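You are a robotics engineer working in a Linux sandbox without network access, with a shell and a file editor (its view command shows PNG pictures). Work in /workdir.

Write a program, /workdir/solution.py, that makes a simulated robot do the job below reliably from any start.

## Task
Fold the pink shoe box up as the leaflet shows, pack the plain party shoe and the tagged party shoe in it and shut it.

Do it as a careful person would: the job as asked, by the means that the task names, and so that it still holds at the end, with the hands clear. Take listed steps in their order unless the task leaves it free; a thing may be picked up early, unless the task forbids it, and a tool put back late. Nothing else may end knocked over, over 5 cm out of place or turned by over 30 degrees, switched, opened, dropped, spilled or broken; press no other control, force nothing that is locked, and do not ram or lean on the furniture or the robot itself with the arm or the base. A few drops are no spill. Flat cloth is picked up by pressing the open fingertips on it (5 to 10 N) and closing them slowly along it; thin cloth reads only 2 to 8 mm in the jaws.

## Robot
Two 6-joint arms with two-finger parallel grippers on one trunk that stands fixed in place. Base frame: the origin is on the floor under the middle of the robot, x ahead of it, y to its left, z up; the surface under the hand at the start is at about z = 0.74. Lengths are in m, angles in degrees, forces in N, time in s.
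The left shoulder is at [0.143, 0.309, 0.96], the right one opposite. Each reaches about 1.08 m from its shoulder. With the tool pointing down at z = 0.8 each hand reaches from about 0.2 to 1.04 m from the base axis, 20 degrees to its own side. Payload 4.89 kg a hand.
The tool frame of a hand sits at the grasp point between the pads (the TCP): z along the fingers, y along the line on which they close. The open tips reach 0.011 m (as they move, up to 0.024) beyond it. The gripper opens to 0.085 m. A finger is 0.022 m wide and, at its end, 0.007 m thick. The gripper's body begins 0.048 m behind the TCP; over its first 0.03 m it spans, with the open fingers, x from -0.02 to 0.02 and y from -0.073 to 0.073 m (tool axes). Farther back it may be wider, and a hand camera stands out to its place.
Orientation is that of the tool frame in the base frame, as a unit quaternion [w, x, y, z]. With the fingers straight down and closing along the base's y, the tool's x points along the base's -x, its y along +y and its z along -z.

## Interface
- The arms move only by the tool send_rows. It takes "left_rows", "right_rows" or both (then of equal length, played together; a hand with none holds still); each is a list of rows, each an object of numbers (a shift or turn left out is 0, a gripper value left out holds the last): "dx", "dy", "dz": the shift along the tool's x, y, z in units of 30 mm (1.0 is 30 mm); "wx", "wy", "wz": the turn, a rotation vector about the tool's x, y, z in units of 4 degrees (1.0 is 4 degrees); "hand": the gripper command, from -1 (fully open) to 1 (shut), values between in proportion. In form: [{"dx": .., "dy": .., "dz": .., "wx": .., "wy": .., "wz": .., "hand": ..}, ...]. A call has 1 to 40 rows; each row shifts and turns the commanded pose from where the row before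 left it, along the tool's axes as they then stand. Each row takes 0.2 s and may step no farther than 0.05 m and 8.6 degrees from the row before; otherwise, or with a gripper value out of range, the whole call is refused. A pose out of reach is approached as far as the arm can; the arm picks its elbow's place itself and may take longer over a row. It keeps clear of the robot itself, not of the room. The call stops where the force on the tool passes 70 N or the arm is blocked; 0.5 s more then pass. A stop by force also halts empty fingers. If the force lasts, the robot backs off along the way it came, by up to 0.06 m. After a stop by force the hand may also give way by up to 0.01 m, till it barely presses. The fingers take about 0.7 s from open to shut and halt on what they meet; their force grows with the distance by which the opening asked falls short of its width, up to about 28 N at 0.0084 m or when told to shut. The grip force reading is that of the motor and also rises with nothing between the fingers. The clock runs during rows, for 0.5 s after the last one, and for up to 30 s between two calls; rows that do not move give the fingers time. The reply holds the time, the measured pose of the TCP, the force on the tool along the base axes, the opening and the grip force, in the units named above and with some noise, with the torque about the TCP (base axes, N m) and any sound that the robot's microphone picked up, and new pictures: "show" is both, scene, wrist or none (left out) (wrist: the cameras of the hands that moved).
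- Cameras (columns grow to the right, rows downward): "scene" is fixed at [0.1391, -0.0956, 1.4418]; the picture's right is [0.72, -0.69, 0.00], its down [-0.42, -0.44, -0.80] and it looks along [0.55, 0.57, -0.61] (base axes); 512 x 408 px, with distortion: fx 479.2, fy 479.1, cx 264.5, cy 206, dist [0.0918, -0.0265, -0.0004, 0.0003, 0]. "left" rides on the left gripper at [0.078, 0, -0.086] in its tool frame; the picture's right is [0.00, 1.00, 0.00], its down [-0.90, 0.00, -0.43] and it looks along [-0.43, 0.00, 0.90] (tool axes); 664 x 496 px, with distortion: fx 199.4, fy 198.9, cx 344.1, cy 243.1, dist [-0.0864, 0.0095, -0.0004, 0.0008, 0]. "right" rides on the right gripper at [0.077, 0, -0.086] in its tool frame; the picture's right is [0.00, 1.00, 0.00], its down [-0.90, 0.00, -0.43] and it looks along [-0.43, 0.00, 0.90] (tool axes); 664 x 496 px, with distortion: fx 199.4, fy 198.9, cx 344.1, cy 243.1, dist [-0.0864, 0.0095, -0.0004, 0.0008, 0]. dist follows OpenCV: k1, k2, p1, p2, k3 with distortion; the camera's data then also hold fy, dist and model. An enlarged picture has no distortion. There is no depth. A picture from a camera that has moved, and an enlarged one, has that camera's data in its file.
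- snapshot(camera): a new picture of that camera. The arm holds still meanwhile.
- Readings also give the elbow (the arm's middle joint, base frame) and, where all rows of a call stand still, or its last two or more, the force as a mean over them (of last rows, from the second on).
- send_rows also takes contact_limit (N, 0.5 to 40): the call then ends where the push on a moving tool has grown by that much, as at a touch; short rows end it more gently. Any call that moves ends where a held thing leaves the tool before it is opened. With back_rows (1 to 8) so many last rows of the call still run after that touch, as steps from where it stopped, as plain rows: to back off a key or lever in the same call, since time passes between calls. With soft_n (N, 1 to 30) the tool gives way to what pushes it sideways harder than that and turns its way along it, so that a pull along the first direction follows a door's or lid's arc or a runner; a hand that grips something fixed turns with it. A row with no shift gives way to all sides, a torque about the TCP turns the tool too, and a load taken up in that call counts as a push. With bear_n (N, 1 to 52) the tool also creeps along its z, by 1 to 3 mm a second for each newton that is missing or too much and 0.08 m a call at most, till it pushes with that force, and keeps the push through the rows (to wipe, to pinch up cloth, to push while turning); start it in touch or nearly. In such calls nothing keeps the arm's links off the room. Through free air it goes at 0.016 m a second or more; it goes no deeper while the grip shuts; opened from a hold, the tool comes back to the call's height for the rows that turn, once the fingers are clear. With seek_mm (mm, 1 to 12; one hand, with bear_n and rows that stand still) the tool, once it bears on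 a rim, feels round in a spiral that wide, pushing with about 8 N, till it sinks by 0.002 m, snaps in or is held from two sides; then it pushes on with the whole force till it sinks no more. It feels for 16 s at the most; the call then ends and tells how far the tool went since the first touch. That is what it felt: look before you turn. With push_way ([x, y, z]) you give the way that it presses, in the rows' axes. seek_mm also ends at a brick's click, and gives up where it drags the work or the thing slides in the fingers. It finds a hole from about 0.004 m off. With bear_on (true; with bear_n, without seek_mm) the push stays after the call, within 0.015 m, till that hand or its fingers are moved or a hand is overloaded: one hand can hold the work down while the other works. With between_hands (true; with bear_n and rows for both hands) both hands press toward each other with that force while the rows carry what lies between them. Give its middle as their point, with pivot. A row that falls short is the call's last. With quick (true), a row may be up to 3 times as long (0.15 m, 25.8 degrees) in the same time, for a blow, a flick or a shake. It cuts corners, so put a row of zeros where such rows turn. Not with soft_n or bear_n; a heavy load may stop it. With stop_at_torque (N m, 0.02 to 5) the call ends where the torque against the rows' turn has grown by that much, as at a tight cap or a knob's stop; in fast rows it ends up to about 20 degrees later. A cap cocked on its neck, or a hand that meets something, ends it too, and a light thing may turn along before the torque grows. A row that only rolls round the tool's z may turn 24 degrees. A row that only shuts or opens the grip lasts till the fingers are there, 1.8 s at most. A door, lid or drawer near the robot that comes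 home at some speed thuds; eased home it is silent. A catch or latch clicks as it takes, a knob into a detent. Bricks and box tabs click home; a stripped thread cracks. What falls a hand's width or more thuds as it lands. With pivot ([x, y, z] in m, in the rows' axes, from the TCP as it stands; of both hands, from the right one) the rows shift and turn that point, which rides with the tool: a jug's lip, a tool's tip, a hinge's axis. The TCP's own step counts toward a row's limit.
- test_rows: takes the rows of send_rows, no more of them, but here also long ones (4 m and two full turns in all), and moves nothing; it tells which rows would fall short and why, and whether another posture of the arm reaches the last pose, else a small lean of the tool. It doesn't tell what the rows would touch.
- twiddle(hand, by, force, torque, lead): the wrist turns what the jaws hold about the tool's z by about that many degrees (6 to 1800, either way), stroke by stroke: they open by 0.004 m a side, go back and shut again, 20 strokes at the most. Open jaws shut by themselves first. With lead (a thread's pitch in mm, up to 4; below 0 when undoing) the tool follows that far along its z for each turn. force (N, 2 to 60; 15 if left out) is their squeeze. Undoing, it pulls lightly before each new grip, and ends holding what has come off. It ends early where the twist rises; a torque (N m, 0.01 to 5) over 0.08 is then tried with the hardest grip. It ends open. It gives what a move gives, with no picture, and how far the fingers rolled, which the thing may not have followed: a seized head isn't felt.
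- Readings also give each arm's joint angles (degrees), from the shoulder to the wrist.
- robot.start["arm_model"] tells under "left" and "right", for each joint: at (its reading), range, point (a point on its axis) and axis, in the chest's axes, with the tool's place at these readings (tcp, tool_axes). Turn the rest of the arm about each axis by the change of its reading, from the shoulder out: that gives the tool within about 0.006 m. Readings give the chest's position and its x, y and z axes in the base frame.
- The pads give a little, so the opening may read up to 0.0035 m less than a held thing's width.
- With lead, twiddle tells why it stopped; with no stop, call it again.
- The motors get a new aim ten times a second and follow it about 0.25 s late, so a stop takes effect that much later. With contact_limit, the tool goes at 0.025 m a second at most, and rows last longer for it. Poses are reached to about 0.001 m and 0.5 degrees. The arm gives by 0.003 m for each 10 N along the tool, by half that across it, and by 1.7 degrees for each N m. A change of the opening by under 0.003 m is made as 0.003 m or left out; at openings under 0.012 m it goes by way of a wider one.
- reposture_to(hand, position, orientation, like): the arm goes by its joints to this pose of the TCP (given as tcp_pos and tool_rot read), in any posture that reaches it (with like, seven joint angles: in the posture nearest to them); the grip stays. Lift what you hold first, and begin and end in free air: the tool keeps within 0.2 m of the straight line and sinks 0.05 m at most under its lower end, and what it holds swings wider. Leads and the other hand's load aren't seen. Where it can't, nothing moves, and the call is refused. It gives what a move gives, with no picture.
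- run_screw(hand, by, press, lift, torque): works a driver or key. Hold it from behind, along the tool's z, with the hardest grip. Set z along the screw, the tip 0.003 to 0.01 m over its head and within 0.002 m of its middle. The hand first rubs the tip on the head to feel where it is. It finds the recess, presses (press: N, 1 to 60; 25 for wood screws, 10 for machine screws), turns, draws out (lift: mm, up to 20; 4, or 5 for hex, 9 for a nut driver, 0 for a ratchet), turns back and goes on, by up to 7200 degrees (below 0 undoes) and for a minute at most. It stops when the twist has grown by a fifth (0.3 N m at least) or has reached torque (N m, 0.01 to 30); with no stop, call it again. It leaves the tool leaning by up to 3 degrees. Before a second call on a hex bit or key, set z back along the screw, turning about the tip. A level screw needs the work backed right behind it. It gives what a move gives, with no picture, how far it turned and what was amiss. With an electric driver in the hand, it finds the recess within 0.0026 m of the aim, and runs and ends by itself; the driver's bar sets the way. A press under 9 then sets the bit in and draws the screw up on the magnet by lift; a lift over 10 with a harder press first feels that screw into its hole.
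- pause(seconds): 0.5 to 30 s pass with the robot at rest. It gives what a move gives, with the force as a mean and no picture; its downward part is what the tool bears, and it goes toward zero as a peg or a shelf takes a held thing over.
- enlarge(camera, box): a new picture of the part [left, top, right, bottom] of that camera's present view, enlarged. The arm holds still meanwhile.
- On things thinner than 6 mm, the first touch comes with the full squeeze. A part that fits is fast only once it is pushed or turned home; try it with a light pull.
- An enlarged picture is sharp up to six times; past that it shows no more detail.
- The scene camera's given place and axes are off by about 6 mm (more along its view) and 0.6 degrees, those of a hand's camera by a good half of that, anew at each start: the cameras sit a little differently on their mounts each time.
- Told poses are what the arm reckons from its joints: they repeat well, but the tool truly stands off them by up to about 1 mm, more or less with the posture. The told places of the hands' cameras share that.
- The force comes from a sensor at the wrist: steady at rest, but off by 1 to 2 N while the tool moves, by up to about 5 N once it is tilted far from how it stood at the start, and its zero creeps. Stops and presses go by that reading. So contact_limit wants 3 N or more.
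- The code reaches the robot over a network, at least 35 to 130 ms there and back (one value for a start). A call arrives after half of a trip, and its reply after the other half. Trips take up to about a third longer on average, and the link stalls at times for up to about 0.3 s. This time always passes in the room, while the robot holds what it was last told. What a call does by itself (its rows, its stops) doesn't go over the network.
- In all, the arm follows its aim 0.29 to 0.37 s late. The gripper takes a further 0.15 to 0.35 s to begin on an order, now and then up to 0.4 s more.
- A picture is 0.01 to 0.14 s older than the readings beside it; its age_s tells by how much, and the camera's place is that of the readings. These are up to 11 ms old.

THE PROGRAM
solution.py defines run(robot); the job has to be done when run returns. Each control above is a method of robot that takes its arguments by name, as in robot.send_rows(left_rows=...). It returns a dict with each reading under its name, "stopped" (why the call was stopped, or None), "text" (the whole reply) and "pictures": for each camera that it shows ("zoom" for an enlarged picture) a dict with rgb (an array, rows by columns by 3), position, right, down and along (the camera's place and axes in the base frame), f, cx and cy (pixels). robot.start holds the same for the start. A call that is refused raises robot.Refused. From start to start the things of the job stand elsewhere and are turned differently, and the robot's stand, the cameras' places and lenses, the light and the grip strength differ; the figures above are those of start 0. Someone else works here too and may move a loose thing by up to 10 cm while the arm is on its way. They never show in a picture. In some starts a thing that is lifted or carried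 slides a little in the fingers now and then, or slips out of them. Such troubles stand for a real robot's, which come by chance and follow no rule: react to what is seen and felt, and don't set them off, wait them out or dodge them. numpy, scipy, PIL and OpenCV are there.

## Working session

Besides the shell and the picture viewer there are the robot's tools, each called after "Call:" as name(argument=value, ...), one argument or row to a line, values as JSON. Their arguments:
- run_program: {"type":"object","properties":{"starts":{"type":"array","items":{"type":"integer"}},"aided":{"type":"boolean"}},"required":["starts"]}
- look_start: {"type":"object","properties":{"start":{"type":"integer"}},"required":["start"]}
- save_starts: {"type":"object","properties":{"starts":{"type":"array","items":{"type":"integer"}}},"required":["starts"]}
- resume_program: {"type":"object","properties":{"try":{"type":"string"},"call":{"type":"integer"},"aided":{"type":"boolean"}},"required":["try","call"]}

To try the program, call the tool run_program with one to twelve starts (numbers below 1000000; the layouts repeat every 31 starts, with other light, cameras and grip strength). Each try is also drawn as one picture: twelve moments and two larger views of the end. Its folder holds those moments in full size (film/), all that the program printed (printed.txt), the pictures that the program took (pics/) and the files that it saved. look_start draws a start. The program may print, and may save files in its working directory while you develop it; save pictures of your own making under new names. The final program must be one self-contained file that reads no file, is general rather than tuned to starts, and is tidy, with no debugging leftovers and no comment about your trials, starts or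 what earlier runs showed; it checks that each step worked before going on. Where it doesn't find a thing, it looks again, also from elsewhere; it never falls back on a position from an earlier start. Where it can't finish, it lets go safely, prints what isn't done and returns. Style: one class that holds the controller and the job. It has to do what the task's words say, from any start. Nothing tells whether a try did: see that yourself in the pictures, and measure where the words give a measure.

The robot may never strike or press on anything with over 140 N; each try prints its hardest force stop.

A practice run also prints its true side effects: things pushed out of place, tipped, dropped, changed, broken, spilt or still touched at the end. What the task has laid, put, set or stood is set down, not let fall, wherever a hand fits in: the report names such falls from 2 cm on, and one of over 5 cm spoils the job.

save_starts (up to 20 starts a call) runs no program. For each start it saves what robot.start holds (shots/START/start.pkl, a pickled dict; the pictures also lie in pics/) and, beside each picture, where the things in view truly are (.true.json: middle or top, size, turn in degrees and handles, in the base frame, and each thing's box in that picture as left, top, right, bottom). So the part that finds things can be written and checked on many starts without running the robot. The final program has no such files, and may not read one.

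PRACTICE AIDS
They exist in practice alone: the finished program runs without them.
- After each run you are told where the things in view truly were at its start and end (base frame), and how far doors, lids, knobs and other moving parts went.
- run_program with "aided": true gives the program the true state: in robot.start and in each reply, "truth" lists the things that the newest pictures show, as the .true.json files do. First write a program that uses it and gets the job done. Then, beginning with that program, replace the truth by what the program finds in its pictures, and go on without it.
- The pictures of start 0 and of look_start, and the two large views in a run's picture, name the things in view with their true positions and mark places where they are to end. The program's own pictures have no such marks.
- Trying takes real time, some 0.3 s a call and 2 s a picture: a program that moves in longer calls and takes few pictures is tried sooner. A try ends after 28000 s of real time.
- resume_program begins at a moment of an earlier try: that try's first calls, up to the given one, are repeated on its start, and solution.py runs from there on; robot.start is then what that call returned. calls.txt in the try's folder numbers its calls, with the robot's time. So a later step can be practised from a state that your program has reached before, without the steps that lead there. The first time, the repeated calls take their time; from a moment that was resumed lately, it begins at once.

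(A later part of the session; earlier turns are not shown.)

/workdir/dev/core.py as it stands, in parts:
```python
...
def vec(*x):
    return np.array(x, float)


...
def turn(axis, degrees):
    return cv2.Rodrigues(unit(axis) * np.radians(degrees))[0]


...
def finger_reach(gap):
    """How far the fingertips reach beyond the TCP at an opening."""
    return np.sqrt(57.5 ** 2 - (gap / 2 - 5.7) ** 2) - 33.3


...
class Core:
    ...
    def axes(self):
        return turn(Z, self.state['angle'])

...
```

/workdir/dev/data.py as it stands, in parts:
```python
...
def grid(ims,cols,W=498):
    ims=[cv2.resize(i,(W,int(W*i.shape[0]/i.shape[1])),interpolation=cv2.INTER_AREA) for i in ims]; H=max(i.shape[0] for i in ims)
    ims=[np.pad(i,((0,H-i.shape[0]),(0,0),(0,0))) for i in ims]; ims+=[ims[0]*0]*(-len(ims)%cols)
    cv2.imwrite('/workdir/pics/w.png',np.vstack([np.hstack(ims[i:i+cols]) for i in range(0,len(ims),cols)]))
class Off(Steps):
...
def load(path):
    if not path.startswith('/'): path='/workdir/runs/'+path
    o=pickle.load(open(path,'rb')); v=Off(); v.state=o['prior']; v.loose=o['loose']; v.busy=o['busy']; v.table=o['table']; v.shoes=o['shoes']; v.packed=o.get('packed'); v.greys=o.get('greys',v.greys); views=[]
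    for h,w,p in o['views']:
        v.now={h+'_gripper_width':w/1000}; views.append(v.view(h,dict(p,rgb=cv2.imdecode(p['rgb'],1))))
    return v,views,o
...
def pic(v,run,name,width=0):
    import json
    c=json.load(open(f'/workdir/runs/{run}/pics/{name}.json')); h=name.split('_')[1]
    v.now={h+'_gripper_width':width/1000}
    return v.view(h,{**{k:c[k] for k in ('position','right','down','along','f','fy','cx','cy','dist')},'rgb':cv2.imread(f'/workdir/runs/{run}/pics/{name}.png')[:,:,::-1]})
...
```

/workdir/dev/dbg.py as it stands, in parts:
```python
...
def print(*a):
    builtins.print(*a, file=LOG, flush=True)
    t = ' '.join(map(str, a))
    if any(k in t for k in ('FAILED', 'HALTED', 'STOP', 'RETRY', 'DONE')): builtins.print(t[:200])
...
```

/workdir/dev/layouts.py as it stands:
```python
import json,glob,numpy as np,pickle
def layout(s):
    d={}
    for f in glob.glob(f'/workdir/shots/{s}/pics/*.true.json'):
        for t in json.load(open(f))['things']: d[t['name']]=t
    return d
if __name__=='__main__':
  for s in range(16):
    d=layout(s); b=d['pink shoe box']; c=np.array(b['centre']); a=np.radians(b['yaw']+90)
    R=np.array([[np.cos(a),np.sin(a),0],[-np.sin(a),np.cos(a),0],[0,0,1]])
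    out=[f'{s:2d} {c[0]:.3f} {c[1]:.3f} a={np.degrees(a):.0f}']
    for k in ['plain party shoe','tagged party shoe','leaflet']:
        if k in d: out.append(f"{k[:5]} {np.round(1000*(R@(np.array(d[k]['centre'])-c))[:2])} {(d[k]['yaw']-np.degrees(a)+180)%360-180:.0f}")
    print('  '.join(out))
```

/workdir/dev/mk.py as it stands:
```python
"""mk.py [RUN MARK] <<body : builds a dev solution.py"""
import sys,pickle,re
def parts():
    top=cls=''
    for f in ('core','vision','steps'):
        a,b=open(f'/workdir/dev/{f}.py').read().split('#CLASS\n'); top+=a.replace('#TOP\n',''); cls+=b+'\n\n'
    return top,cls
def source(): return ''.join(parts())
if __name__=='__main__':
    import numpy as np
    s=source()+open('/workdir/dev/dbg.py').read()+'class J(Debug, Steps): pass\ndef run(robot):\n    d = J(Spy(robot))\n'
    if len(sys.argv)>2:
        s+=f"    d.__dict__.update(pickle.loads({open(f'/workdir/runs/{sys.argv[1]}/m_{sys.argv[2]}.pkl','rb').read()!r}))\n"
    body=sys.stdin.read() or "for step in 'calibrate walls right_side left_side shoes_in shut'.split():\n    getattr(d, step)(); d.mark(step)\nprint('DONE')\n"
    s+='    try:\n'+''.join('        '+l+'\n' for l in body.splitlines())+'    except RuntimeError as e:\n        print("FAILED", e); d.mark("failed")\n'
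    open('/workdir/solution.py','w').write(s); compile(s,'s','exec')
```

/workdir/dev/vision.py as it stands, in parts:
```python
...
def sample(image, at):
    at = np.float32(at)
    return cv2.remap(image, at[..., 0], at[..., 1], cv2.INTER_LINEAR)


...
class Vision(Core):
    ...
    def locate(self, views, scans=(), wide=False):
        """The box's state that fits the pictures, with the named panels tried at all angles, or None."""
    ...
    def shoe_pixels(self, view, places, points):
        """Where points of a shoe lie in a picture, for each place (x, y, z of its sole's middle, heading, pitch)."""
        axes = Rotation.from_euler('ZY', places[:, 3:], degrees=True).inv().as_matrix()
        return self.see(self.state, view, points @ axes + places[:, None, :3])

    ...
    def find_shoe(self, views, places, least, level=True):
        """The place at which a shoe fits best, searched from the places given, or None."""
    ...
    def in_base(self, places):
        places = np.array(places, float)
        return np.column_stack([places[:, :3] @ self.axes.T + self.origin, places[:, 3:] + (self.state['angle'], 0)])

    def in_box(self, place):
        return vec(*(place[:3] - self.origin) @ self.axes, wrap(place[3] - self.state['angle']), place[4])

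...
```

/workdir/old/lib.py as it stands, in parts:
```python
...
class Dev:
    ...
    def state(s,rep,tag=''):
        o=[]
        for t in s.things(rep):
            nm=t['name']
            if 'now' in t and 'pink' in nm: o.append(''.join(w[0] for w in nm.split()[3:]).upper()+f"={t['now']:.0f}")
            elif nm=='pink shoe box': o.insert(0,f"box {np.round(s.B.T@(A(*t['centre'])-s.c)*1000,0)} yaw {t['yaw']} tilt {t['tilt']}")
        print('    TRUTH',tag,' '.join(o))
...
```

```bash
cd /workdir/dev; for f in core vision steps; do cp $f.py ${f}_v14.py; done; cat drop.sh; cat kin.py | head -100; ls ../runs | tail -40; cat > t25.py <<'EOF'
from data import *
ims=[]
for f in ('091_start17/s_002.pkl','090_start17/s_002.pkl'):
    v,views,o=load(f)
    print(f,[w['hand'] for w in views],v.in_box(o['place']),{k:(v.axes.T@(1000*vec(*t['centre'])-v.origin),t['yaw']-v.state['angle']) for k,t in o['things'].items() if 'party' in k})
    w=views[1]
    ims.append(np.ascontiguousarray(w['rgb'][:,:,::-1]))
grid(ims,2,664)
EOF
python3 t25.py
```

```text
# drop.sh RUN MARK HAND FRACTION : lets the shoe go once at a point of the carry
python3 /workdir/dev/mk.py $1 $2 <<EOT
todo = ['$3']
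def carry(h, path):
    if h in todo:
        todo.clear(); k = int($4); f = $4 - k
        p = path[k][0] + f * (path[min(k + 1, len(path) - 1)][0] - path[k][0])
        R = swing(path[k][1], path[min(k + 1, len(path) - 1)][1], 20)[round(20 * f)].as_matrix()
        d.move({h: path[:k + 1] + [(p, R, 0)]}, step=20, retries=0); d.grip(h, 56, 1); d.grip(h, 0, 3)
        raise Halted('test')
    d.move({h: path}, step=20, wait=2, retries=0)
d.carry = carry
d.shoes_in(); d.mark('shoes_in'); print('DONE')
EOT
"vectorised reach model and recorded pose sequences per stage (box frame)"
from data import *
ST=start(10)
class Rec:
    class Refused(Exception): pass
    def __init__(s): s.start=ST; s.rows=[]; s.tag=''; s.stop=None
    def place(s,d):
        s.p={};s.R={};s.g={}
        for side,h in HAND.items(): s.p[h],s.R[h],s.g[h]=d.lookout(side); d.aim[h]=s.p[h],s.R[h]; d.gap[h]=0
        d.now=s.reply()
    def reply(s,stopped=None,text=''):
        r={'stopped':stopped,'text':text,'clock':0}
        for h in HANDS:
            x,y,z,w=Rotation.from_matrix(s.R[h]).as_quat(); r.update({h+'_tcp_pos':s.p[h]/1000,h+'_tool_rot':[w,x,y,z],h+'_gripper_width':s.g[h]/1000,h+'_force':[0,0,0]})
        return r
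    def pause(s,seconds): return s.reply()
    def send_rows(s,left_rows=None,right_rows=None,**o):
        rows={h:r for h,r in (('left',left_rows),('right',right_rows)) if r}
        for i in range(len(next(iter(rows.values())))):
            for h,r in rows.items():
                g=lambda *k:vec(*[r[i].get(x,0) for x in k])
                s.p[h]=s.p[h]+s.R[h]@g('dx','dy','dz')*30; s.R[h]=s.R[h]@Rotation.from_rotvec(g('wx','wy','wz')*4,degrees=True).as_matrix()
                if 'hand' in r[i]: s.g[h]=(1-r[i]['hand'])*42.5
            s.rows.append([(s.p[h].copy(),s.R[h].copy(),s.g[h]) for h in HANDS])
        return s.reply(text='click' if 'bear_n' in o else '')
class Dry(Steps):
    def say(s,*a,**k): pass
    ang=heights=shoe_truth=say
    def snap(s,h): return None
    def locate(s,*a,**k): return s.state
    def find_shoe(s,views,places,*a,**k): return None
    def excess(s,*a): return 0
    def hover_over(s,side,place): return place,s.lean,0
    def width(s,h):
        w=super().width(h); return w or s.thick
NS['print']=lambda *a,**k:None
def record(f,**state):
    r=Rec(); d=Dry.__new__(Dry); d.thick=3; d.lean=0; Steps.__init__(d,r); d.state.update(x=600,y=0,angle=-30,**state); r.place(d); f(d)
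    P=np.array([[(h[0]-d.origin)@d.axes for h in row] for row in r.rows]); R=np.array([[d.axes.T@h[1] for h in row] for row in r.rows])
    keep=[0]
    for i in range(1,len(P)):
        if np.abs(P[i]-P[keep[-1]]).max()>15 or np.abs(R[i]-R[keep[-1]]).max()>.07: keep.append(i)
    return P[keep],R[keep]
def un(v): return v/np.linalg.norm(v,axis=-1,keepdims=True)
def arm(side,p,R):
    b=vec(60,420*side,960); z=R[:,:,2]; x=R[:,:,0]; y=R[:,:,1]; W=p-242*z; d=W-b; r=np.hypot(d[:,0],d[:,1])
    phi=np.arctan2(d[:,1],d[:,0])+side*np.arcsin(np.minimum(134/r,1)); f=np.stack([np.cos(phi),np.sin(phi),0*phi],1); o=np.cross(Z,f)
    a5=-un(np.cross(o,z)); w2=W-100*a5; w1=w2+127*side*o
    rho=((w2-b)*f).sum(1); hh=w2[:,2]-960; L=np.hypot(rho,hh); Lc=np.clip(L,40,816.9)
    al=np.arctan2(hh,rho)+np.arccos(np.clip((425**2+Lc**2-392**2)/(2*425*Lc),-1,1))
    e=b+425*(np.cos(al)[:,None]*f+np.sin(al)[:,None]*Z); sh=b-138*side*o; e0=e-138*side*o; el=e-7*side*o
    caps=[(sh,e0,58),(e0,el,62),(el,w1,45),(w1+40*side*o,w2,48),(w2,W,45),(W-40*z,W+160*z,45),(p-70*z-45*y,p-70*z+45*y,22),(p-100*z,p-100*z+85*x,22),(p-50*z,p+15*z,14)]
    t=np.linspace(0,1,5)[:,None,None]
    pts=np.concatenate([a+t*(c-a) for a,c,_ in caps]).transpose(1,0,2); rad=np.repeat([c[2] for c in caps],5)
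    j6=np.degrees(np.arctan2((x*np.cross(z,-a5)).sum(1),(x*-a5).sum(1))); j6=np.degrees(np.unwrap(np.radians(j6)))
    return pts,rad,dict(far=(817-L).min(),near=(r-280).min(),j6=175-np.abs(j6).max())
def margins(seq,x,y,a,table=None,arms=True):
    P,R=seq; B=turn(Z,a); P=P@B.T+vec(x,y,740); R=B@R; out={}; C=[]
    for i,(side,h) in enumerate(HAND.items()):
        pts,rad,m=arm(side,P[:,i],R[:,i]); C.append(pts); out.update({k+h[0].upper():v for k,v in m.items()})
        if table:
            q=(pts-table['origin'])@table['axes']
            if side>0: out['wall']=(table['left']-q[...,1]-rad).min()
            else:
                bey=table['right']-q[...,1]; fr=table['front']+270-q[...,0]
                out['bench']=(np.minimum(np.maximum(np.maximum(60-bey,q[...,2]-64),fr),np.maximum(np.maximum(240-bey,q[...,2]-156),fr))-rad).min()
    if arms:
        D=np.linalg.norm(C[0][:,:,None]-C[1][:,None],axis=-1)-rad[:,None]-rad; out['arms']=D.min(); out['links']=min(D[:,:15].min(),D[:,:,:15].min())-45
    return out
def shoe_stage(side,u,hgt,lean):
    def f(d):
        d.thick=42; d.lean=lean; d.move({HAND[side]:d.holding((40,side*255,12,0,0),tool(-lean))}); d.robot.rows.clear(); d.stow(side,vec(40,side*255,0,0,0),u,hgt); d.park(side)
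    return f
def side_stage(side):
    def f(d):
        for end in (1,-1): d.fold_ear(side,end,'lid')
        d.fold_side(side)
    return f
def pinch(d): d.let_go(*d.pinch_front()); d.park(1)
def shut(d): d.fold_tuck(); d.close_lid(); d.is_shut.__func__; 
def stages():
    S=dict(front=record(lambda d:d.raise_front()),pinch=record(pinch,front=88),back=record(lambda d:d.raise_back(),front=88),
      right=record(side_stage(-1)),left=record(side_stage(1)),spread=record(lambda d:d.push_back()),shut=record(shut))
    for lean in (0,30): S[f'plain{lean}']=record(shoe_stage(1,-5,0,lean)); S[f'tag{lean}']=record(shoe_stage(-1,-29,8,lean))
    return S
def fmt(m): return ' '.join(f'{k}={v:.0f}' for k,v in m.items() if v<(25 if k[:2]=='j6' else 50))
def table_of(run): return pickle.load(open(f'/workdir/runs/{run}/m_calibrate.pkl','rb'))
if __name__=='__main__':
    S=stages(); T=table_of('065_start15')['table']
    for k,g in dict(front=(630,35,-30),pinch=(630,35,-30),back=(630,10,-45),right=(640,0,-46),left=(590,-20,-22),plain0=(620,0,-42),plain30=(620,0,-42),spread=(620,0,-42),tag0=(620,0,-42),shut=(575,-10,-22)).items():
        print(k,len(S[k][0]),fmt(margins(S[k],*g,T)))
    T=table_of('068_start0')['table']
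    for k in S: print('0',k,fmt(margins(S[k],549,478,2,T)))
066_start35
066_start41
067_start12
068_start0
069_start0
070_start0
070_start33
071_start31
072_start62
073_start62
074_start33
075_start33
076_start33
077_start33
078_start33
079_start37
079_start39
079_start42
079_start63
079_start71
079_start72
080_start63
081_start34
081_start38
081_start43
081_start44
082_start44
083_start44
084_start45
084_start46
085_start16
085_start17
085_start18
085_start19
085_start20
086_start17
086_start19
086_start20
090_start17
091_start17
091_start17/s_002.pkl ['left', 'right'] [-29.   0.  84.  90.   0.] {'plain party shoe': (array([33.8, -3.2, 23. ]), -91.0), 'tagged party shoe': (array([ 305.8, -218.5,   20. ]), -14.0)}
090_start17/s_002.pkl ['left', 'right'] [-29.  -0.  84.  90.   0.] {'plain party shoe': (array([38.2,  0.9, 23. ]), np.float64(-89.52758646231129)), 'tagged party shoe': (array([-36.8,  49.4, 100. ]), np.float64(93.47241353768871))}
```

View /workdir/pics/w.png

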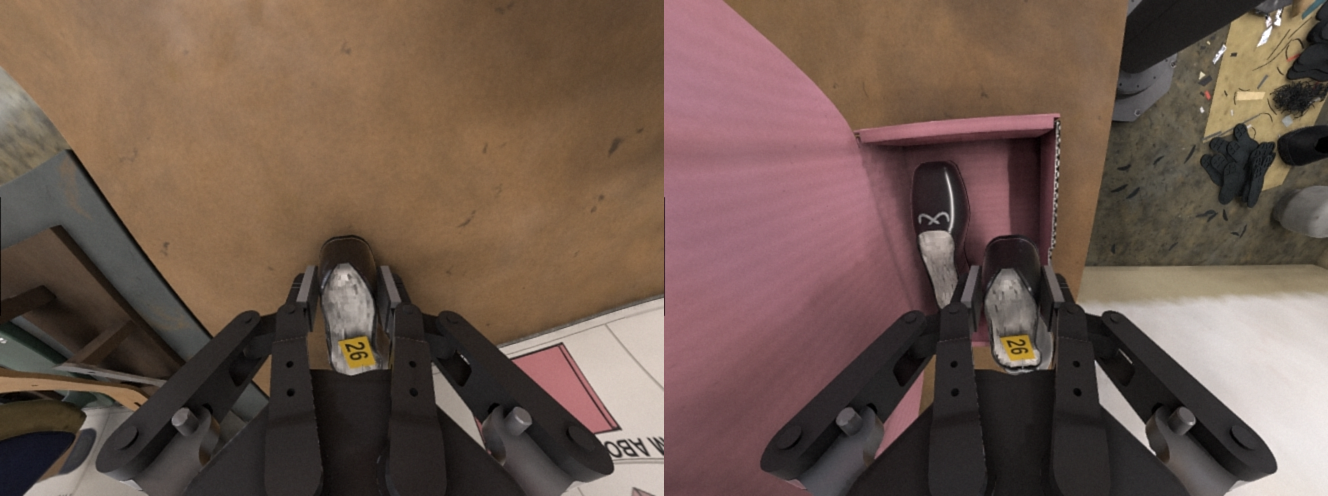

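```bash
cd /workdir/dev; cat > t25.py <<'EOF'
from data import *
import json
def held(v,w):
    # shoe place implied by the hand (from the camera pose)
    A=np.column_stack([w['right'],w['down'],w['along']])
    T=np.column_stack([(0,1,0),(-.9,0,-.43),(-.43,0,.9)]); T=T/np.linalg.norm(T,axis=0)
    R=A@T.T; p=1000*w['position']-R@vec(77,0,-86)
    tip=p+R[:,2]*finger_reach(46); hd=np.degrees(np.arctan2(-R[1,0],-R[0,0]))
    return vec(*(tip-turn(Z,hd)@vec(-8,0,18)),hd,0)
for f in ('091_start17/s_002.pkl','090_start17/s_002.pkl'):
    v,views,o=load(f); w=views[1]; pl=held(v,w); t=o['things']['tagged party shoe']
    print(v.in_box(pl), turn(Z,pl[3]).T@(1000*vec(*t['centre'])-pl[:3]))
    way=np.arange(-150,40,4.)
    line=np.array([(x,y,33) for x in way for y in (-5,0,5)])
    m=sample(w['maps'],v.shoe_pixels(w,pl[None],line)).reshape(len(way),3,3).mean(1).T
    print(way.astype(int)); print(m)
EOF
python3 t25.py
```

```text
[ 255.  -207.5   -1.5  -21.4    0. ] [51.3  8.2 21.5]
[-150 -146 -142 -138 -134 -130 -126 -122 -118 -114 -110 -106 -102  -98  -94  -90  -86  -82  -78  -74  -70  -66  -62  -58  -54  -50  -46  -42  -38  -34  -30  -26  -22  -18  -14  -10   -6   -2    2    6   10   14   18
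   22   26   30   34   38]
[[0.  0.  0.  4.8 4.8 4.8 4.8 4.8 4.8 4.8 4.8 4.8 4.7 4.7 4.7 4.7 4.8 4.7 4.7 4.7 4.7 4.7 4.6 4.6 4.5 4.5 4.  3.6 3.6 3.6 3.7 4.3 5.  5.1 5.  5.  5.1 5.1 5.1 5.  4.9 4.9 5.  5.  4.7 4.4 4.6 4.7]
 [0.  0.  0.  1.  1.  1.  1.  1.  1.  1.  1.  1.  1.  1.  1.  1.  1.  1.  1.  1.  1.  1.  1.  1.  1.  1.  0.9 0.5 0.8 0.7 0.7 0.1 0.  0.  0.  0.  0.  0.  0.  0.  0.  0.  0.  0.  0.  0.2 0.8 1. ]
 [0.  0.  0.  1.  1.  1.  1.  1.  1.  1.  1.  1.  1.  1.  1.  1.  1.  1.  1.  1.  1.  1.  1.  1.  1.  1.  0.9 0.5 0.8 0.7 0.7 0.1 0.  0.  0.  0.  0.  0.  0.  0.  0.  0.  0.  0.  0.  0.2 0.8 1. ]]
[-32.8  -1.4  84.   87.1   0. ] [50.6  6.5 16. ]
[-150 -146 -142 -138 -134 -130 -126 -122 -118 -114 -110 -106 -102  -98  -94  -90  -86  -82  -78  -74  -70  -66  -62  -58  -54  -50  -46  -42  -38  -34  -30  -26  -22  -18  -14  -10   -6   -2    2    6   10   14   18
   22   26   30   34   38]
[[0.  0.  0.  4.6 4.6 4.6 4.6 4.7 4.7 4.6 4.6 4.6 4.5 5.  4.1 3.5 3.9 4.  4.1 4.2 4.2 4.3 4.4 4.4 4.5 4.5 3.9 3.6 3.6 3.5 3.5 3.9 4.5 4.9 5.  5.  4.9 4.8 4.8 4.7 4.8 4.8 4.8 4.8 4.5 4.3 4.8 4.5]
 [0.  0.  0.  1.  1.  1.  1.  1.  1.  1.  1.  1.  0.8 1.  0.9 0.  0.3 0.3 0.4 0.4 0.6 0.7 1.  1.  1.  1.  0.3 0.  0.  0.  0.  0.  0.  0.  0.  0.  0.  0.  0.  0.  0.  0.  0.  0.  0.  0.9 1.  1. ]
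 [0.  0.  0.  1.  1.  1.  1.  1.  1.  1.  1.  1.  0.8 1.  0.9 0.  0.3 0.3 0.4 0.4 0.6 0.7 1.  1.  1.  1.  0.3 0.  0.  0.  0.  0.  0.  0.  0.  0.  0.  0.  0.  0.  0.  0.  0.  0.  0.  0.9 1.  1. ]]
```

```bash
cd /workdir/runs; grep -h "stance" 0[78]*/log.txt | sort | uniq -c; grep -h -B1 "   S " 079*/log.txt 08[0-3]*/log.txt | cut -c1-170 | head -70
```

```text
     27 stance 0 0
      2 stance 0 5
      1 stance 15 0
      2 stance 20 0
      1 stance 25 0
      1 stance 30 5
      1 stance 35 0
      3 stance 40 0
      6 stance 40 5
      5 stance 45 0
[221] shoe 1.56 [ -2.6 2.8 2.6 -90.6 0. ] ERRplain[ 0.4 3.4 -0.4] -3 t0
   S  plain[-6.  3. 23.] h-87 t0 z[0.743, 0.783] tagge[ 171. -219.   20.] h11 t0 z[0.74, 0.78]
--
[249] shoe 1.34 [-29.4 -0.6 2.6 90.6 0. ] ERRtagge[-2.7 -2.3 -0.4] 2 t0
   S  plain[32.  7. 23.] h-81 t0 z[0.743, 0.783] tagge[-32.   2.  23.] h88 t0 z[0.743, 0.783]
--
[229] shoe 1.71 [ -7.2 5.5 2.6 -92.2 0. ] ERRplain[-0.1 1.6 -0.4] -4 t0
   S  plain[-9.  5. 23.] h-89 t0 z[0.743, 0.783] tagge[ 187. -285.   20.] h3 t0 z[0.74, 0.78]
--
[257] shoe 1.54 [-25.6 -2. 2.6 90.8 0. ] ERRtagge[-1.4 -4.6 -0.4] 2 t0
   S  plain[35. 13. 23.] h-83 t0 z[0.743, 0.783] tagge[-30.  -1.  23.] h89 t0 z[0.743, 0.783]
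--
[232] shoe 1.48 [ -5.5 -16.1 2.6 -90. 0. ] ERRplain[17. -0.9 -0.4] -3 t0
   S  plain[-5.  1. 23.] h-87 t0 z[0.743, 0.783] tagge[  70. -355.   20.] h-3 t0 z[0.74, 0.78]
--
[260] shoe 1.45 [-26.3 -0.1 2.6 94.8 0. ] ERRtagge[-1.8 -4. -0.4] 4 t0
   S  plain[33.  3. 23.] h-81 t0 z[0.743, 0.783] tagge[-30.   2.  23.] h91 t0 z[0.743, 0.783]
--
[221] shoe 0.04 [-58.7 11.3 2.6 85.2 0. ]
   S  plain[279. 262.  20.] h-14 t0 z[0.74, 0.78] tagge[ 271. -138.   20.] h18 t0 z[0.74, 0.78]
--
[231] shoe 0.01 [-56.7 21.1 2.6 82.8 0. ]
   S  plain[279. 262.  20.] h-14 t0 z[0.74, 0.78] tagge[ 272. -138.   20.] h18 t0 z[0.74, 0.78]
--
[249] shoe 1.62 [ -3.9 -0.5 2.6 -87.6 0. ] ERRplain[ 0.2 2.5 -0.4] -1 t0
   S  plain[-6. -0. 23.] h-87 t0 z[0.743, 0.783] tagge[ 271. -138.   20.] h18 t0 z[0.74, 0.78]
--
[277] shoe 1.34 [-29.9 0.4 2.6 87.6 0. ] ERRtagge[-1.3 -0.2 -0.4] -3 t0
   S  plain[34.  1. 23.] h-83 t0 z[0.743, 0.783] tagge[-30.   2.  23.] h90 t0 z[0.743, 0.783]
--
[238] shoe 1.66 [ -6.7 -4. 2.6 -90.6 0. ] ERRplain[ 1.9 1.5 -0.4] -2 t0
   S  plain[-8. -2. 23.] h-89 t0 z[0.743, 0.783] tagge[ 185. -294.   20.] h4 t0 z[0.74, 0.78]
--
[261] shoe 0.17 [ 49.7 -29.3 2.6 -115.4 0. ] ERRplain[27.3 12.9 -0.4] -28 t0
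   S  plain[36. -3. 23.] h-88 t0 z[0.743, 0.783] tagge[ 218. -201.   20.] h1 t0 z[0.74, 0.78]
--
[279] shoe 1.45 [-28. 1. 2.6 91.8 0. ] ERRtagge[-1.3 -3.8 -0.4] 3 t0
   S  plain[36. -2. 23.] h-88 t0 z[0.743, 0.783] tagge[-32.   2.  23.] h88 t0 z[0.743, 0.783]
--
[228] shoe 1.55 [ -5.4 1.1 2.6 -91.4 0. ] ERRplain[ 2.2 0.7 -0.4] -3 t0
   S  plain[-6.  3. 23.] h-88 t0 z[0.743, 0.783] tagge[ 159. -238.   20.] h28 t0 z[0.74, 0.78]
--
[256] shoe 1.44 [-30.9 -1.4 2.6 86.8 0. ] ERRtagge[-0.4 -0.6 -0.4] -3 t0
   S  plain[34.  5. 23.] h-82 t0 z[0.743, 0.783] tagge[-31.  -1.  23.] h90 t0 z[0.743, 0.783]
--
[28] shoe 0.05 [-59.3 12.1 2.6 86. 0. ]
   S  plain[ 82. 256.  20.] h2 t0 z[0.74, 0.78] tagge[ 271. -138.   20.] h18 t0 z[0.74, 0.78]
--
[45] shoe 1.52 [ -5.4 0.2 2.6 -89. 0. ] ERRplain[ 0.4 3.3 -0.4] -1 t0
   S  plain[-9.  0. 23.] h-88 t0 z[0.743, 0.783] tagge[ 271. -138.   20.] h18 t0 z[0.74, 0.78]
--
[72] shoe 1.39 [-29.6 1.6 2.6 83.6 0. ] ERRtagge[-3. -2.1 -0.4] -5 t0
   S  plain[33.  5. 23.] h-81 t0 z[0.743, 0.783] tagge[-32.   5.  23.] h89 t0 z[0.743, 0.783]
--
[231] shoe 1.41 [ -3.7 1.7 2.6 -91.4 0. ] ERRplain[-0.7 2.6 -0.4] -3 t0
   S  plain[-6.  1. 23.] h-88 t0 z[0.743, 0.783] tagge[ 238. -258.   20.] h25 t0 z[0.74, 0.78]
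--
[258] shoe 1.55 [-26.5 1.6 2.6 91.4 0. ] ERRtagge[-1.6 -4.4 -0.4] 4 t0
   S  plain[33.  4. 23.] h-82 t0 z[0.743, 0.783] tagge[-31.   3.  23.] h88 t0 z[0.743, 0.783]
--
[218] shoe 1.53 [ -5.2 -0.4 2.6 -91.4 0. ] ERRplain[-0.8 1.5 -0.4] -3 t0
   S  plain[-7. -1. 23.] h-88 t0 z[0.743, 0.783] tagge[ 245. -243.   20.] h-40 t0 z[0.74, 0.78]
--
[245] shoe 1.52 [-28.4 3.6 2.6 87. 0. ] ERRtagge[ 0.2 -3.6 -0.4] 1 t0
   S  plain[36.  0. 23.] h-88 t0 z[0.743, 0.783] tagge[-32.   4.  23.] h86 t0 z[0.743, 0.783]
--
[228] shoe 1.42 [ -5.9 -4.3 2.6 -90. 0. ] ERRplain[ 0.3 1.4 -0.4] -2 t0
   S  plain[-7. -4. 23.] h-88 t0 z[0.743, 0.783] tagge[ 157. -246.   20.] h4 t0 z[0.74, 0.78]
--
[255] shoe 1.33 [-33. -3. 2.6 89. 0. ] ERRtagge[-2. 2.4 -0.4] -1 t0
```

```bash
cd /workdir/dev; ls ../runs/085_start17/ ../runs/086_start17 | head -80 | tr '\n' ' '; sed -n 245,262p ../runs/085_start17/calls.txt | cut -c1-150; ls ../runs/085_start17/pics | tail -60 | tr '\n' ' '; cat ../runs/086_start17/log.txt | tail -20
```

```text
../runs/085_start17/: calls.txt film film.png m_x.pkl pics printed.txt solution.py  ../runs/086_start17: b_017.pkl b_020.pkl b_041.pkl b_043.pkl b_046.pkl b_054.pkl b_057.pkl b_086.pkl b_088.pkl b_091.pkl b_099.pkl b_102.pkl b_106.pkl b_112.pkl b_118.pkl b_141.pkl b_143.pkl b_146.pkl b_154.pkl b_157.pkl b_161.pkl b_167.pkl b_173.pkl b_199.pkl b_201.pkl b_204.pkl b_212.pkl b_222.pkl b_229.pkl b_232.pkl b_239.pkl b_249.pkl b_256.pkl b_258.pkl b_261.pkl b_269.pkl b_272.pkl b_282.pkl b_285.pkl b_293.pkl b_311.pkl calls.txt film film.png log.txt m_calibrate.pkl m_left_side.pkl m_right_side.pkl m_shoes_in.pkl m_shut.pkl m_walls.pkl pics printed.txt s_017.pkl s_043.pkl s_088.pkl s_143.pkl s_201.pkl s_214.pkl s_216.pkl s_229.pkl s_239.pkl s_241.pkl s_243.pkl s_256.pkl solution.py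 245 564.8 s send_rows
246 572.6 s send_rows
247 572.6 s snapshot
248 573.8 s send_rows
249 577.2 s send_rows
250 579.0 s send_rows
251 581.1 s send_rows
252 584.5 s send_rows
253 584.5 s snapshot
254 584.6 s snapshot
255 588.6 s send_rows
256 590.4 s send_rows
257 591.6 s send_rows
258 593.4 s send_rows
259 594.8 s send_rows
260 597.8 s send_rows
261 597.9 s snapshot
262 598.0 s snapshot
235_left.json 235_left.png 236_right.json 236_right.png 238_left.json 238_left.png 239_right.json 239_right.png 247_left.json 247_left.png 248_right.json 248_right.png 250_left.json 250_left.png 252_left.json 252_left.png 258_right.json 258_right.png 265_left.json 265_left.png 266_right.json 266_right.png 268_left.json 268_left.png 269_right.json 269_right.png 276_left.json 276_left.png 277_right.json 277_right.png 279_right.json 279_right.png 281_right.json 281_right.png 287_left.json 287_left.png 294_left.json 294_left.png 295_right.json 295_right.png 302_left.json 302_left.png 303_right.json 303_right.png 310_left.json 310_left.png 311_right.json 311_right.png 319_left.json 319_left.png 320_right.json 320_right.png 327_left.json 327_left.png 328_right.json 328_right.png 337_left.json 337_left.png 338_right.json 338_right.png [269] look 633/700 min0.89 d[0.3 0.2] ERR[-1.1 0.7] -0.1
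arrange (575, -10, -22) [607.2 -18.  -22.1] -0.9 -> [607.2 -18.  -22.1] -0.9
[272] look 440/508 min0.82 d[-0. -0.2] ERR[-1.1 0.5] -0.3
[276] tuck |l [ 46 -0 198] F[-3 0 2] w2.8
[282] look 682/770 min0.83 d[25.4 -0.9] ERR[-0.7 0.3] 0.0 T=42(42)
[285] look 237/327 min0.72 d[-0.4 0.4] ERR[-1.2 0.7] 0.3
[288] wings |l [ 33 94 136] F[-1 1 1] w2.8 |r [ 33 -93 135] F[ 0 -4 0] w2.8
[289] lid |l [-7 97 87] F[-0 2 6] w2.8 |r [ -7 -97 87] F[ 2 -3 5] w2.8
[293] look 236/286 min0.82 d[-1.1 1.1] ERR[-2.8 1.1] 0.3
[295] touch |l [-29 19 175] F[ 0 -0 3] w50.0 |r [ -7 -98 86] F[ 0 -3 4] w2.8
[299] stop |l [-29 19 175] F[-1 -0 3] w50.0 |r [81 -9 37] F[ 1 -0 1] w0.0
[300] tuck |l [-39 19 139] F[-5 1 6] w50.4 |r [81 -9 38] F[ 2 -1 1] w0.0
[301] tuck |l [-36 19 113] F[-5 0 4] w30.4 |r [ 82 -10 38] F[ 4 -1 1] w0.0
[302] tuck |l [-41 19 94] F[-6 -0 6] w36.0 |r [ 82 -10 38] F[ 4 -1 1] w0.0
[303] open |l [-54 20 85] F[ 1 -0 5] w54.7 |r [81 -9 38] F[-1 -0 0] w0.0
[306] shut |l [-60 20 48] F[0 0 4] w54.7
[311] look 590/655 min0.86 d[-3.1 -0.8] ERR[-0.5 0.2] -0.2 LW=85(88) L=105(90) RW=88(89) T=90
excess [np.int64(0), np.int64(0)]
=== shut [312] t=716
DONE
```

```bash
cd /workdir/dev; cat > t26.py <<'EOF'
from data import *
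import os,re
def cands():
    return [(u, v, z, heading, pitch) for u, heading in product(range(-40, 41, 8), (-105, -90, -75, 75, 90, 105))
            for v, z, pitch in [(v,2.6,0) for v in (-16,0,16)]+[(v,35,p) for v in (-60,-45,-30,30,45,60) for p in (-25,25)]]
def both(v,views):
    v.find_shoe(views,v.in_base([c for c in cands() if c[2]<5]),0.8); a=(round(float(v.score),2),v.in_box(v.got))
    v.find_shoe(views,v.in_base(cands()),0.8,level=False); b=(round(float(v.score),2),v.in_box(v.got))
    return a,b
n=0
for f in sorted(glob.glob('/workdir/runs/07[3-9]*/s_*.pkl')+glob.glob('/workdir/runs/08*/s_*.pkl')):
    o=pickle.load(open(f,'rb'))
    if abs(o['place'][2]-742.6)>.01: continue
    v,views,o=load(f); a,b=both(v,views)
    t=[(v.axes.T@(1000*vec(*t['centre'])-v.origin)).round() for k,t in o['things'].items() if 'party' in k]
    t=[x for x in t if abs(x[0])<90 and abs(x[1])<130]
    print(f[14:25],*a,*b,t[-1:] )
v=Off(); M=pickle.load(open('/workdir/runs/085_start17/m_x.pkl','rb')); v.__dict__.update(M)
for l,r in ((294,295),(302,303),(310,311),(319,320),(327,328),(337,338)):
    views=[pic(v,'085_start17',f'{l}_left',0),pic(v,'085_start17',f'{r}_right',54)]
    v.state=v.locate(views) or v.state
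    print(l,*both(v,views))
EOF
python3 t26.py 2>&1 | sed 's/array//g; s/  */ /g' | awk 'NR%2==0 || /^[23][0-9][0-9] /' | cut -c1-130
```

```text
074_start33 -0.1 [-34.4 41.5 2.6 109. 0. ] 0.27 [-57.8 54.7 11. 80.2 42.6] []
074_start33 -0.07 [-37.8 40.7 2.6 106.6 0. ] 0.3 [-56.2 54.3 8. 80.2 41. ] []
075_start33 -0.17 [-25.7 43.8 2.6 116.2 0. ] -0.02 [-28.6 56.2 -7.4 110.6 27.2] []
075_start33 1.75 [ 34.8 0.8 2.6 -88.4 0. ] 1.77 [ 33.1 0.9 6.6 -88.6 1.6] [([34., 1., 23.])]
076_start33 -0.14 [ 6.4 25.5 2.6 61.4 0. ] 0.15 [ -3.5 53.3 45. 95. -27.4] []
077_start33 1.56 [-10.2 -0.6 2.6 -89.2 0. ] 1.57 [ -9.7 -1.1 2.6 -89.2 -2.4] [([-13., -1., 23.])]
077_start33 1.39 [-28.9 -1.2 2.6 91.6 0. ] 1.42 [-32.7 -2.3 8.6 88.6 0. ] [([-31., 1., 23.])]
078_start33 1.75 [ 37.8 -2.9 2.6 -92.2 0. ] 1.77 [ 36.6 -3. 4.6 -93.2 -2.4] [([37., -4., 23.])]
078_start33 1.36 [-26.5 1.3 2.6 95.4 0. ] 1.39 [-28. -1.5 8.6 95.4 3.2] [([-31., 4., 23.])]
079_start37 1.52 [ 34.9 6.1 2.6 -86.2 0. ] 1.55 [ 34.7 5.3 3.6 -87.6 -3.2] [([32., 7., 23.])]
079_start39 1.71 [ -7.2 5.5 2.6 -92.2 0. ] 1.74 [ -8. 4.6 4.6 -92.2 -2.4] [([-9., 5., 23.])]
079_start39 1.54 [-25.6 -2. 2.6 90.8 0. ] 1.55 [-25.6 -0.6 2.6 91.4 -3.2] [([-30., -1., 23.])]
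079_start42 1.28 [ 34. 2.5 2.6 -85.2 0. ] 1.41 [ 25.4 -6.4 23.6 -84.4 -2.4] [([33., 3., 23.])]
079_start63 0.04 [-58.7 11.3 2.6 85.2 0. ] 0.25 [ -19.3 -26.3 56. -121.8 44.2] []
079_start63 1.62 [ -3.9 -0.5 2.6 -87.6 0. ] 1.63 [ -3.2 0.8 0.6 -86.6 2.4] [([-6., -0., 23.])]
079_start63 1.34 [-29.9 0.4 2.6 87.6 0. ] 1.36 [-30.8 -0.1 5.6 87.6 0. ] [([-30., 2., 23.])]
079_start71 1.64 [ 37.1 -1.3 2.6 -91. 0. ] 1.65 [ 37.1 -1.3 3.6 -91. -0.8] [([36., -2., 23.])]
079_start71 1.45 [-28. 1. 2.6 91.8 0. ] 1.48 [-27.6 4.1 5.6 90.6 -6.4] [([-32., 2., 23.])]
079_start72 1.37 [ 33.8 3.7 2.6 -85.2 0. ] 1.48 [ 25.1 -7.7 26.6 -86. -3.2] [([34., 6., 23.])]
080_start63 0.05 [-59.3 12.1 2.6 86. 0. ] 0.15 [-56.8 -12.8 54. -82.8 31.4] []
080_start63 1.55 [ 35. 5.6 2.6 -85.2 0. ] 1.57 [ 27.7 -2.7 19.6 -86.2 -0.8] [([34., 5., 23.])]
081_start34 1.41 [ -3.7 1.7 2.6 -91.4 0. ] 1.42 [ -2.8 -0.3 1.6 -92.2 -3.2] [([-6., 1., 23.])]
081_start34 1.55 [-26.5 1.6 2.6 91.4 0. ] 1.55 [-26.5 1.6 3.6 91.4 -1.6] [([-31., 3., 23.])]
081_start38 1.33 [ 39.5 1.7 2.6 -92.2 0. ] 1.39 [ 36. -6.4 10.6 -95.6 -9.6] [([37., 0., 23.])]
081_start43 1.42 [ -5.9 -4.3 2.6 -90. 0. ] 1.48 [ -7.7 -14.2 11.6 -91.4 -8.8] [([-7., -4., 23.])]
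081_start43 1.33 [-33. -3. 2.6 89. 0. ] 1.35 [-33.6 -3.8 7.6 89.8 -0.8] [([-31., -1., 23.])]
081_start44 1.4 [ 35.3 -0.2 2.6 -88.4 0. ] 1.46 [ 32.2 -8.6 11.6 -90.8 -8.8] [([35., -1., 23.])]
086_start17 1.71 [ -6.3 2.4 2.6 -91.4 0. ] 1.72 [ -6.3 2.4 3.6 -91.4 -0.8] [([-7., 2., 23.])]
086_start17 1.54 [-28.5 0.8 2.6 90.6 0. ] 1.56 [-29.3 2. 4. 91.4 -2.6] [([-33., 3., 23.])]
294 (0.99, ([-7.8, 38.2, 2.6, 67. , 0. ])) (1.48, ([-39. , 49.8, 43. , 99.4, -27.4]))
302 (0.84, ([ 8.4, -44.1, 2.6, -51.8, 0. ])) (1.49, ([-35.2, 45.3, 39. , 104.4, -25. ]))
310 (0.92, ([-4.6, 55.4, 2.6, 90. , 0. ])) (0.83, ([-10.7, 58.8, 23. , 95.6, -38.6]))
319 (1.05, ([-2.8, 56. , 2.6, 84.4, 0. ])) (0.85, ([ -6.9, 55.7, 24. , 89.2, -36.2]))
327 (1.19, ([-26.6, 26. , 2.6, 114.6, 0. ])) (0.92, ([-14.5, 54.6, 22. , 100.2, -36.2]))
337 (1.14, ([ -23.6, -2.6, 2.6, -111.6, 0. ])) (1.47, ([-39.3, 29.3, 37. , 102.8, -26.6]))
```

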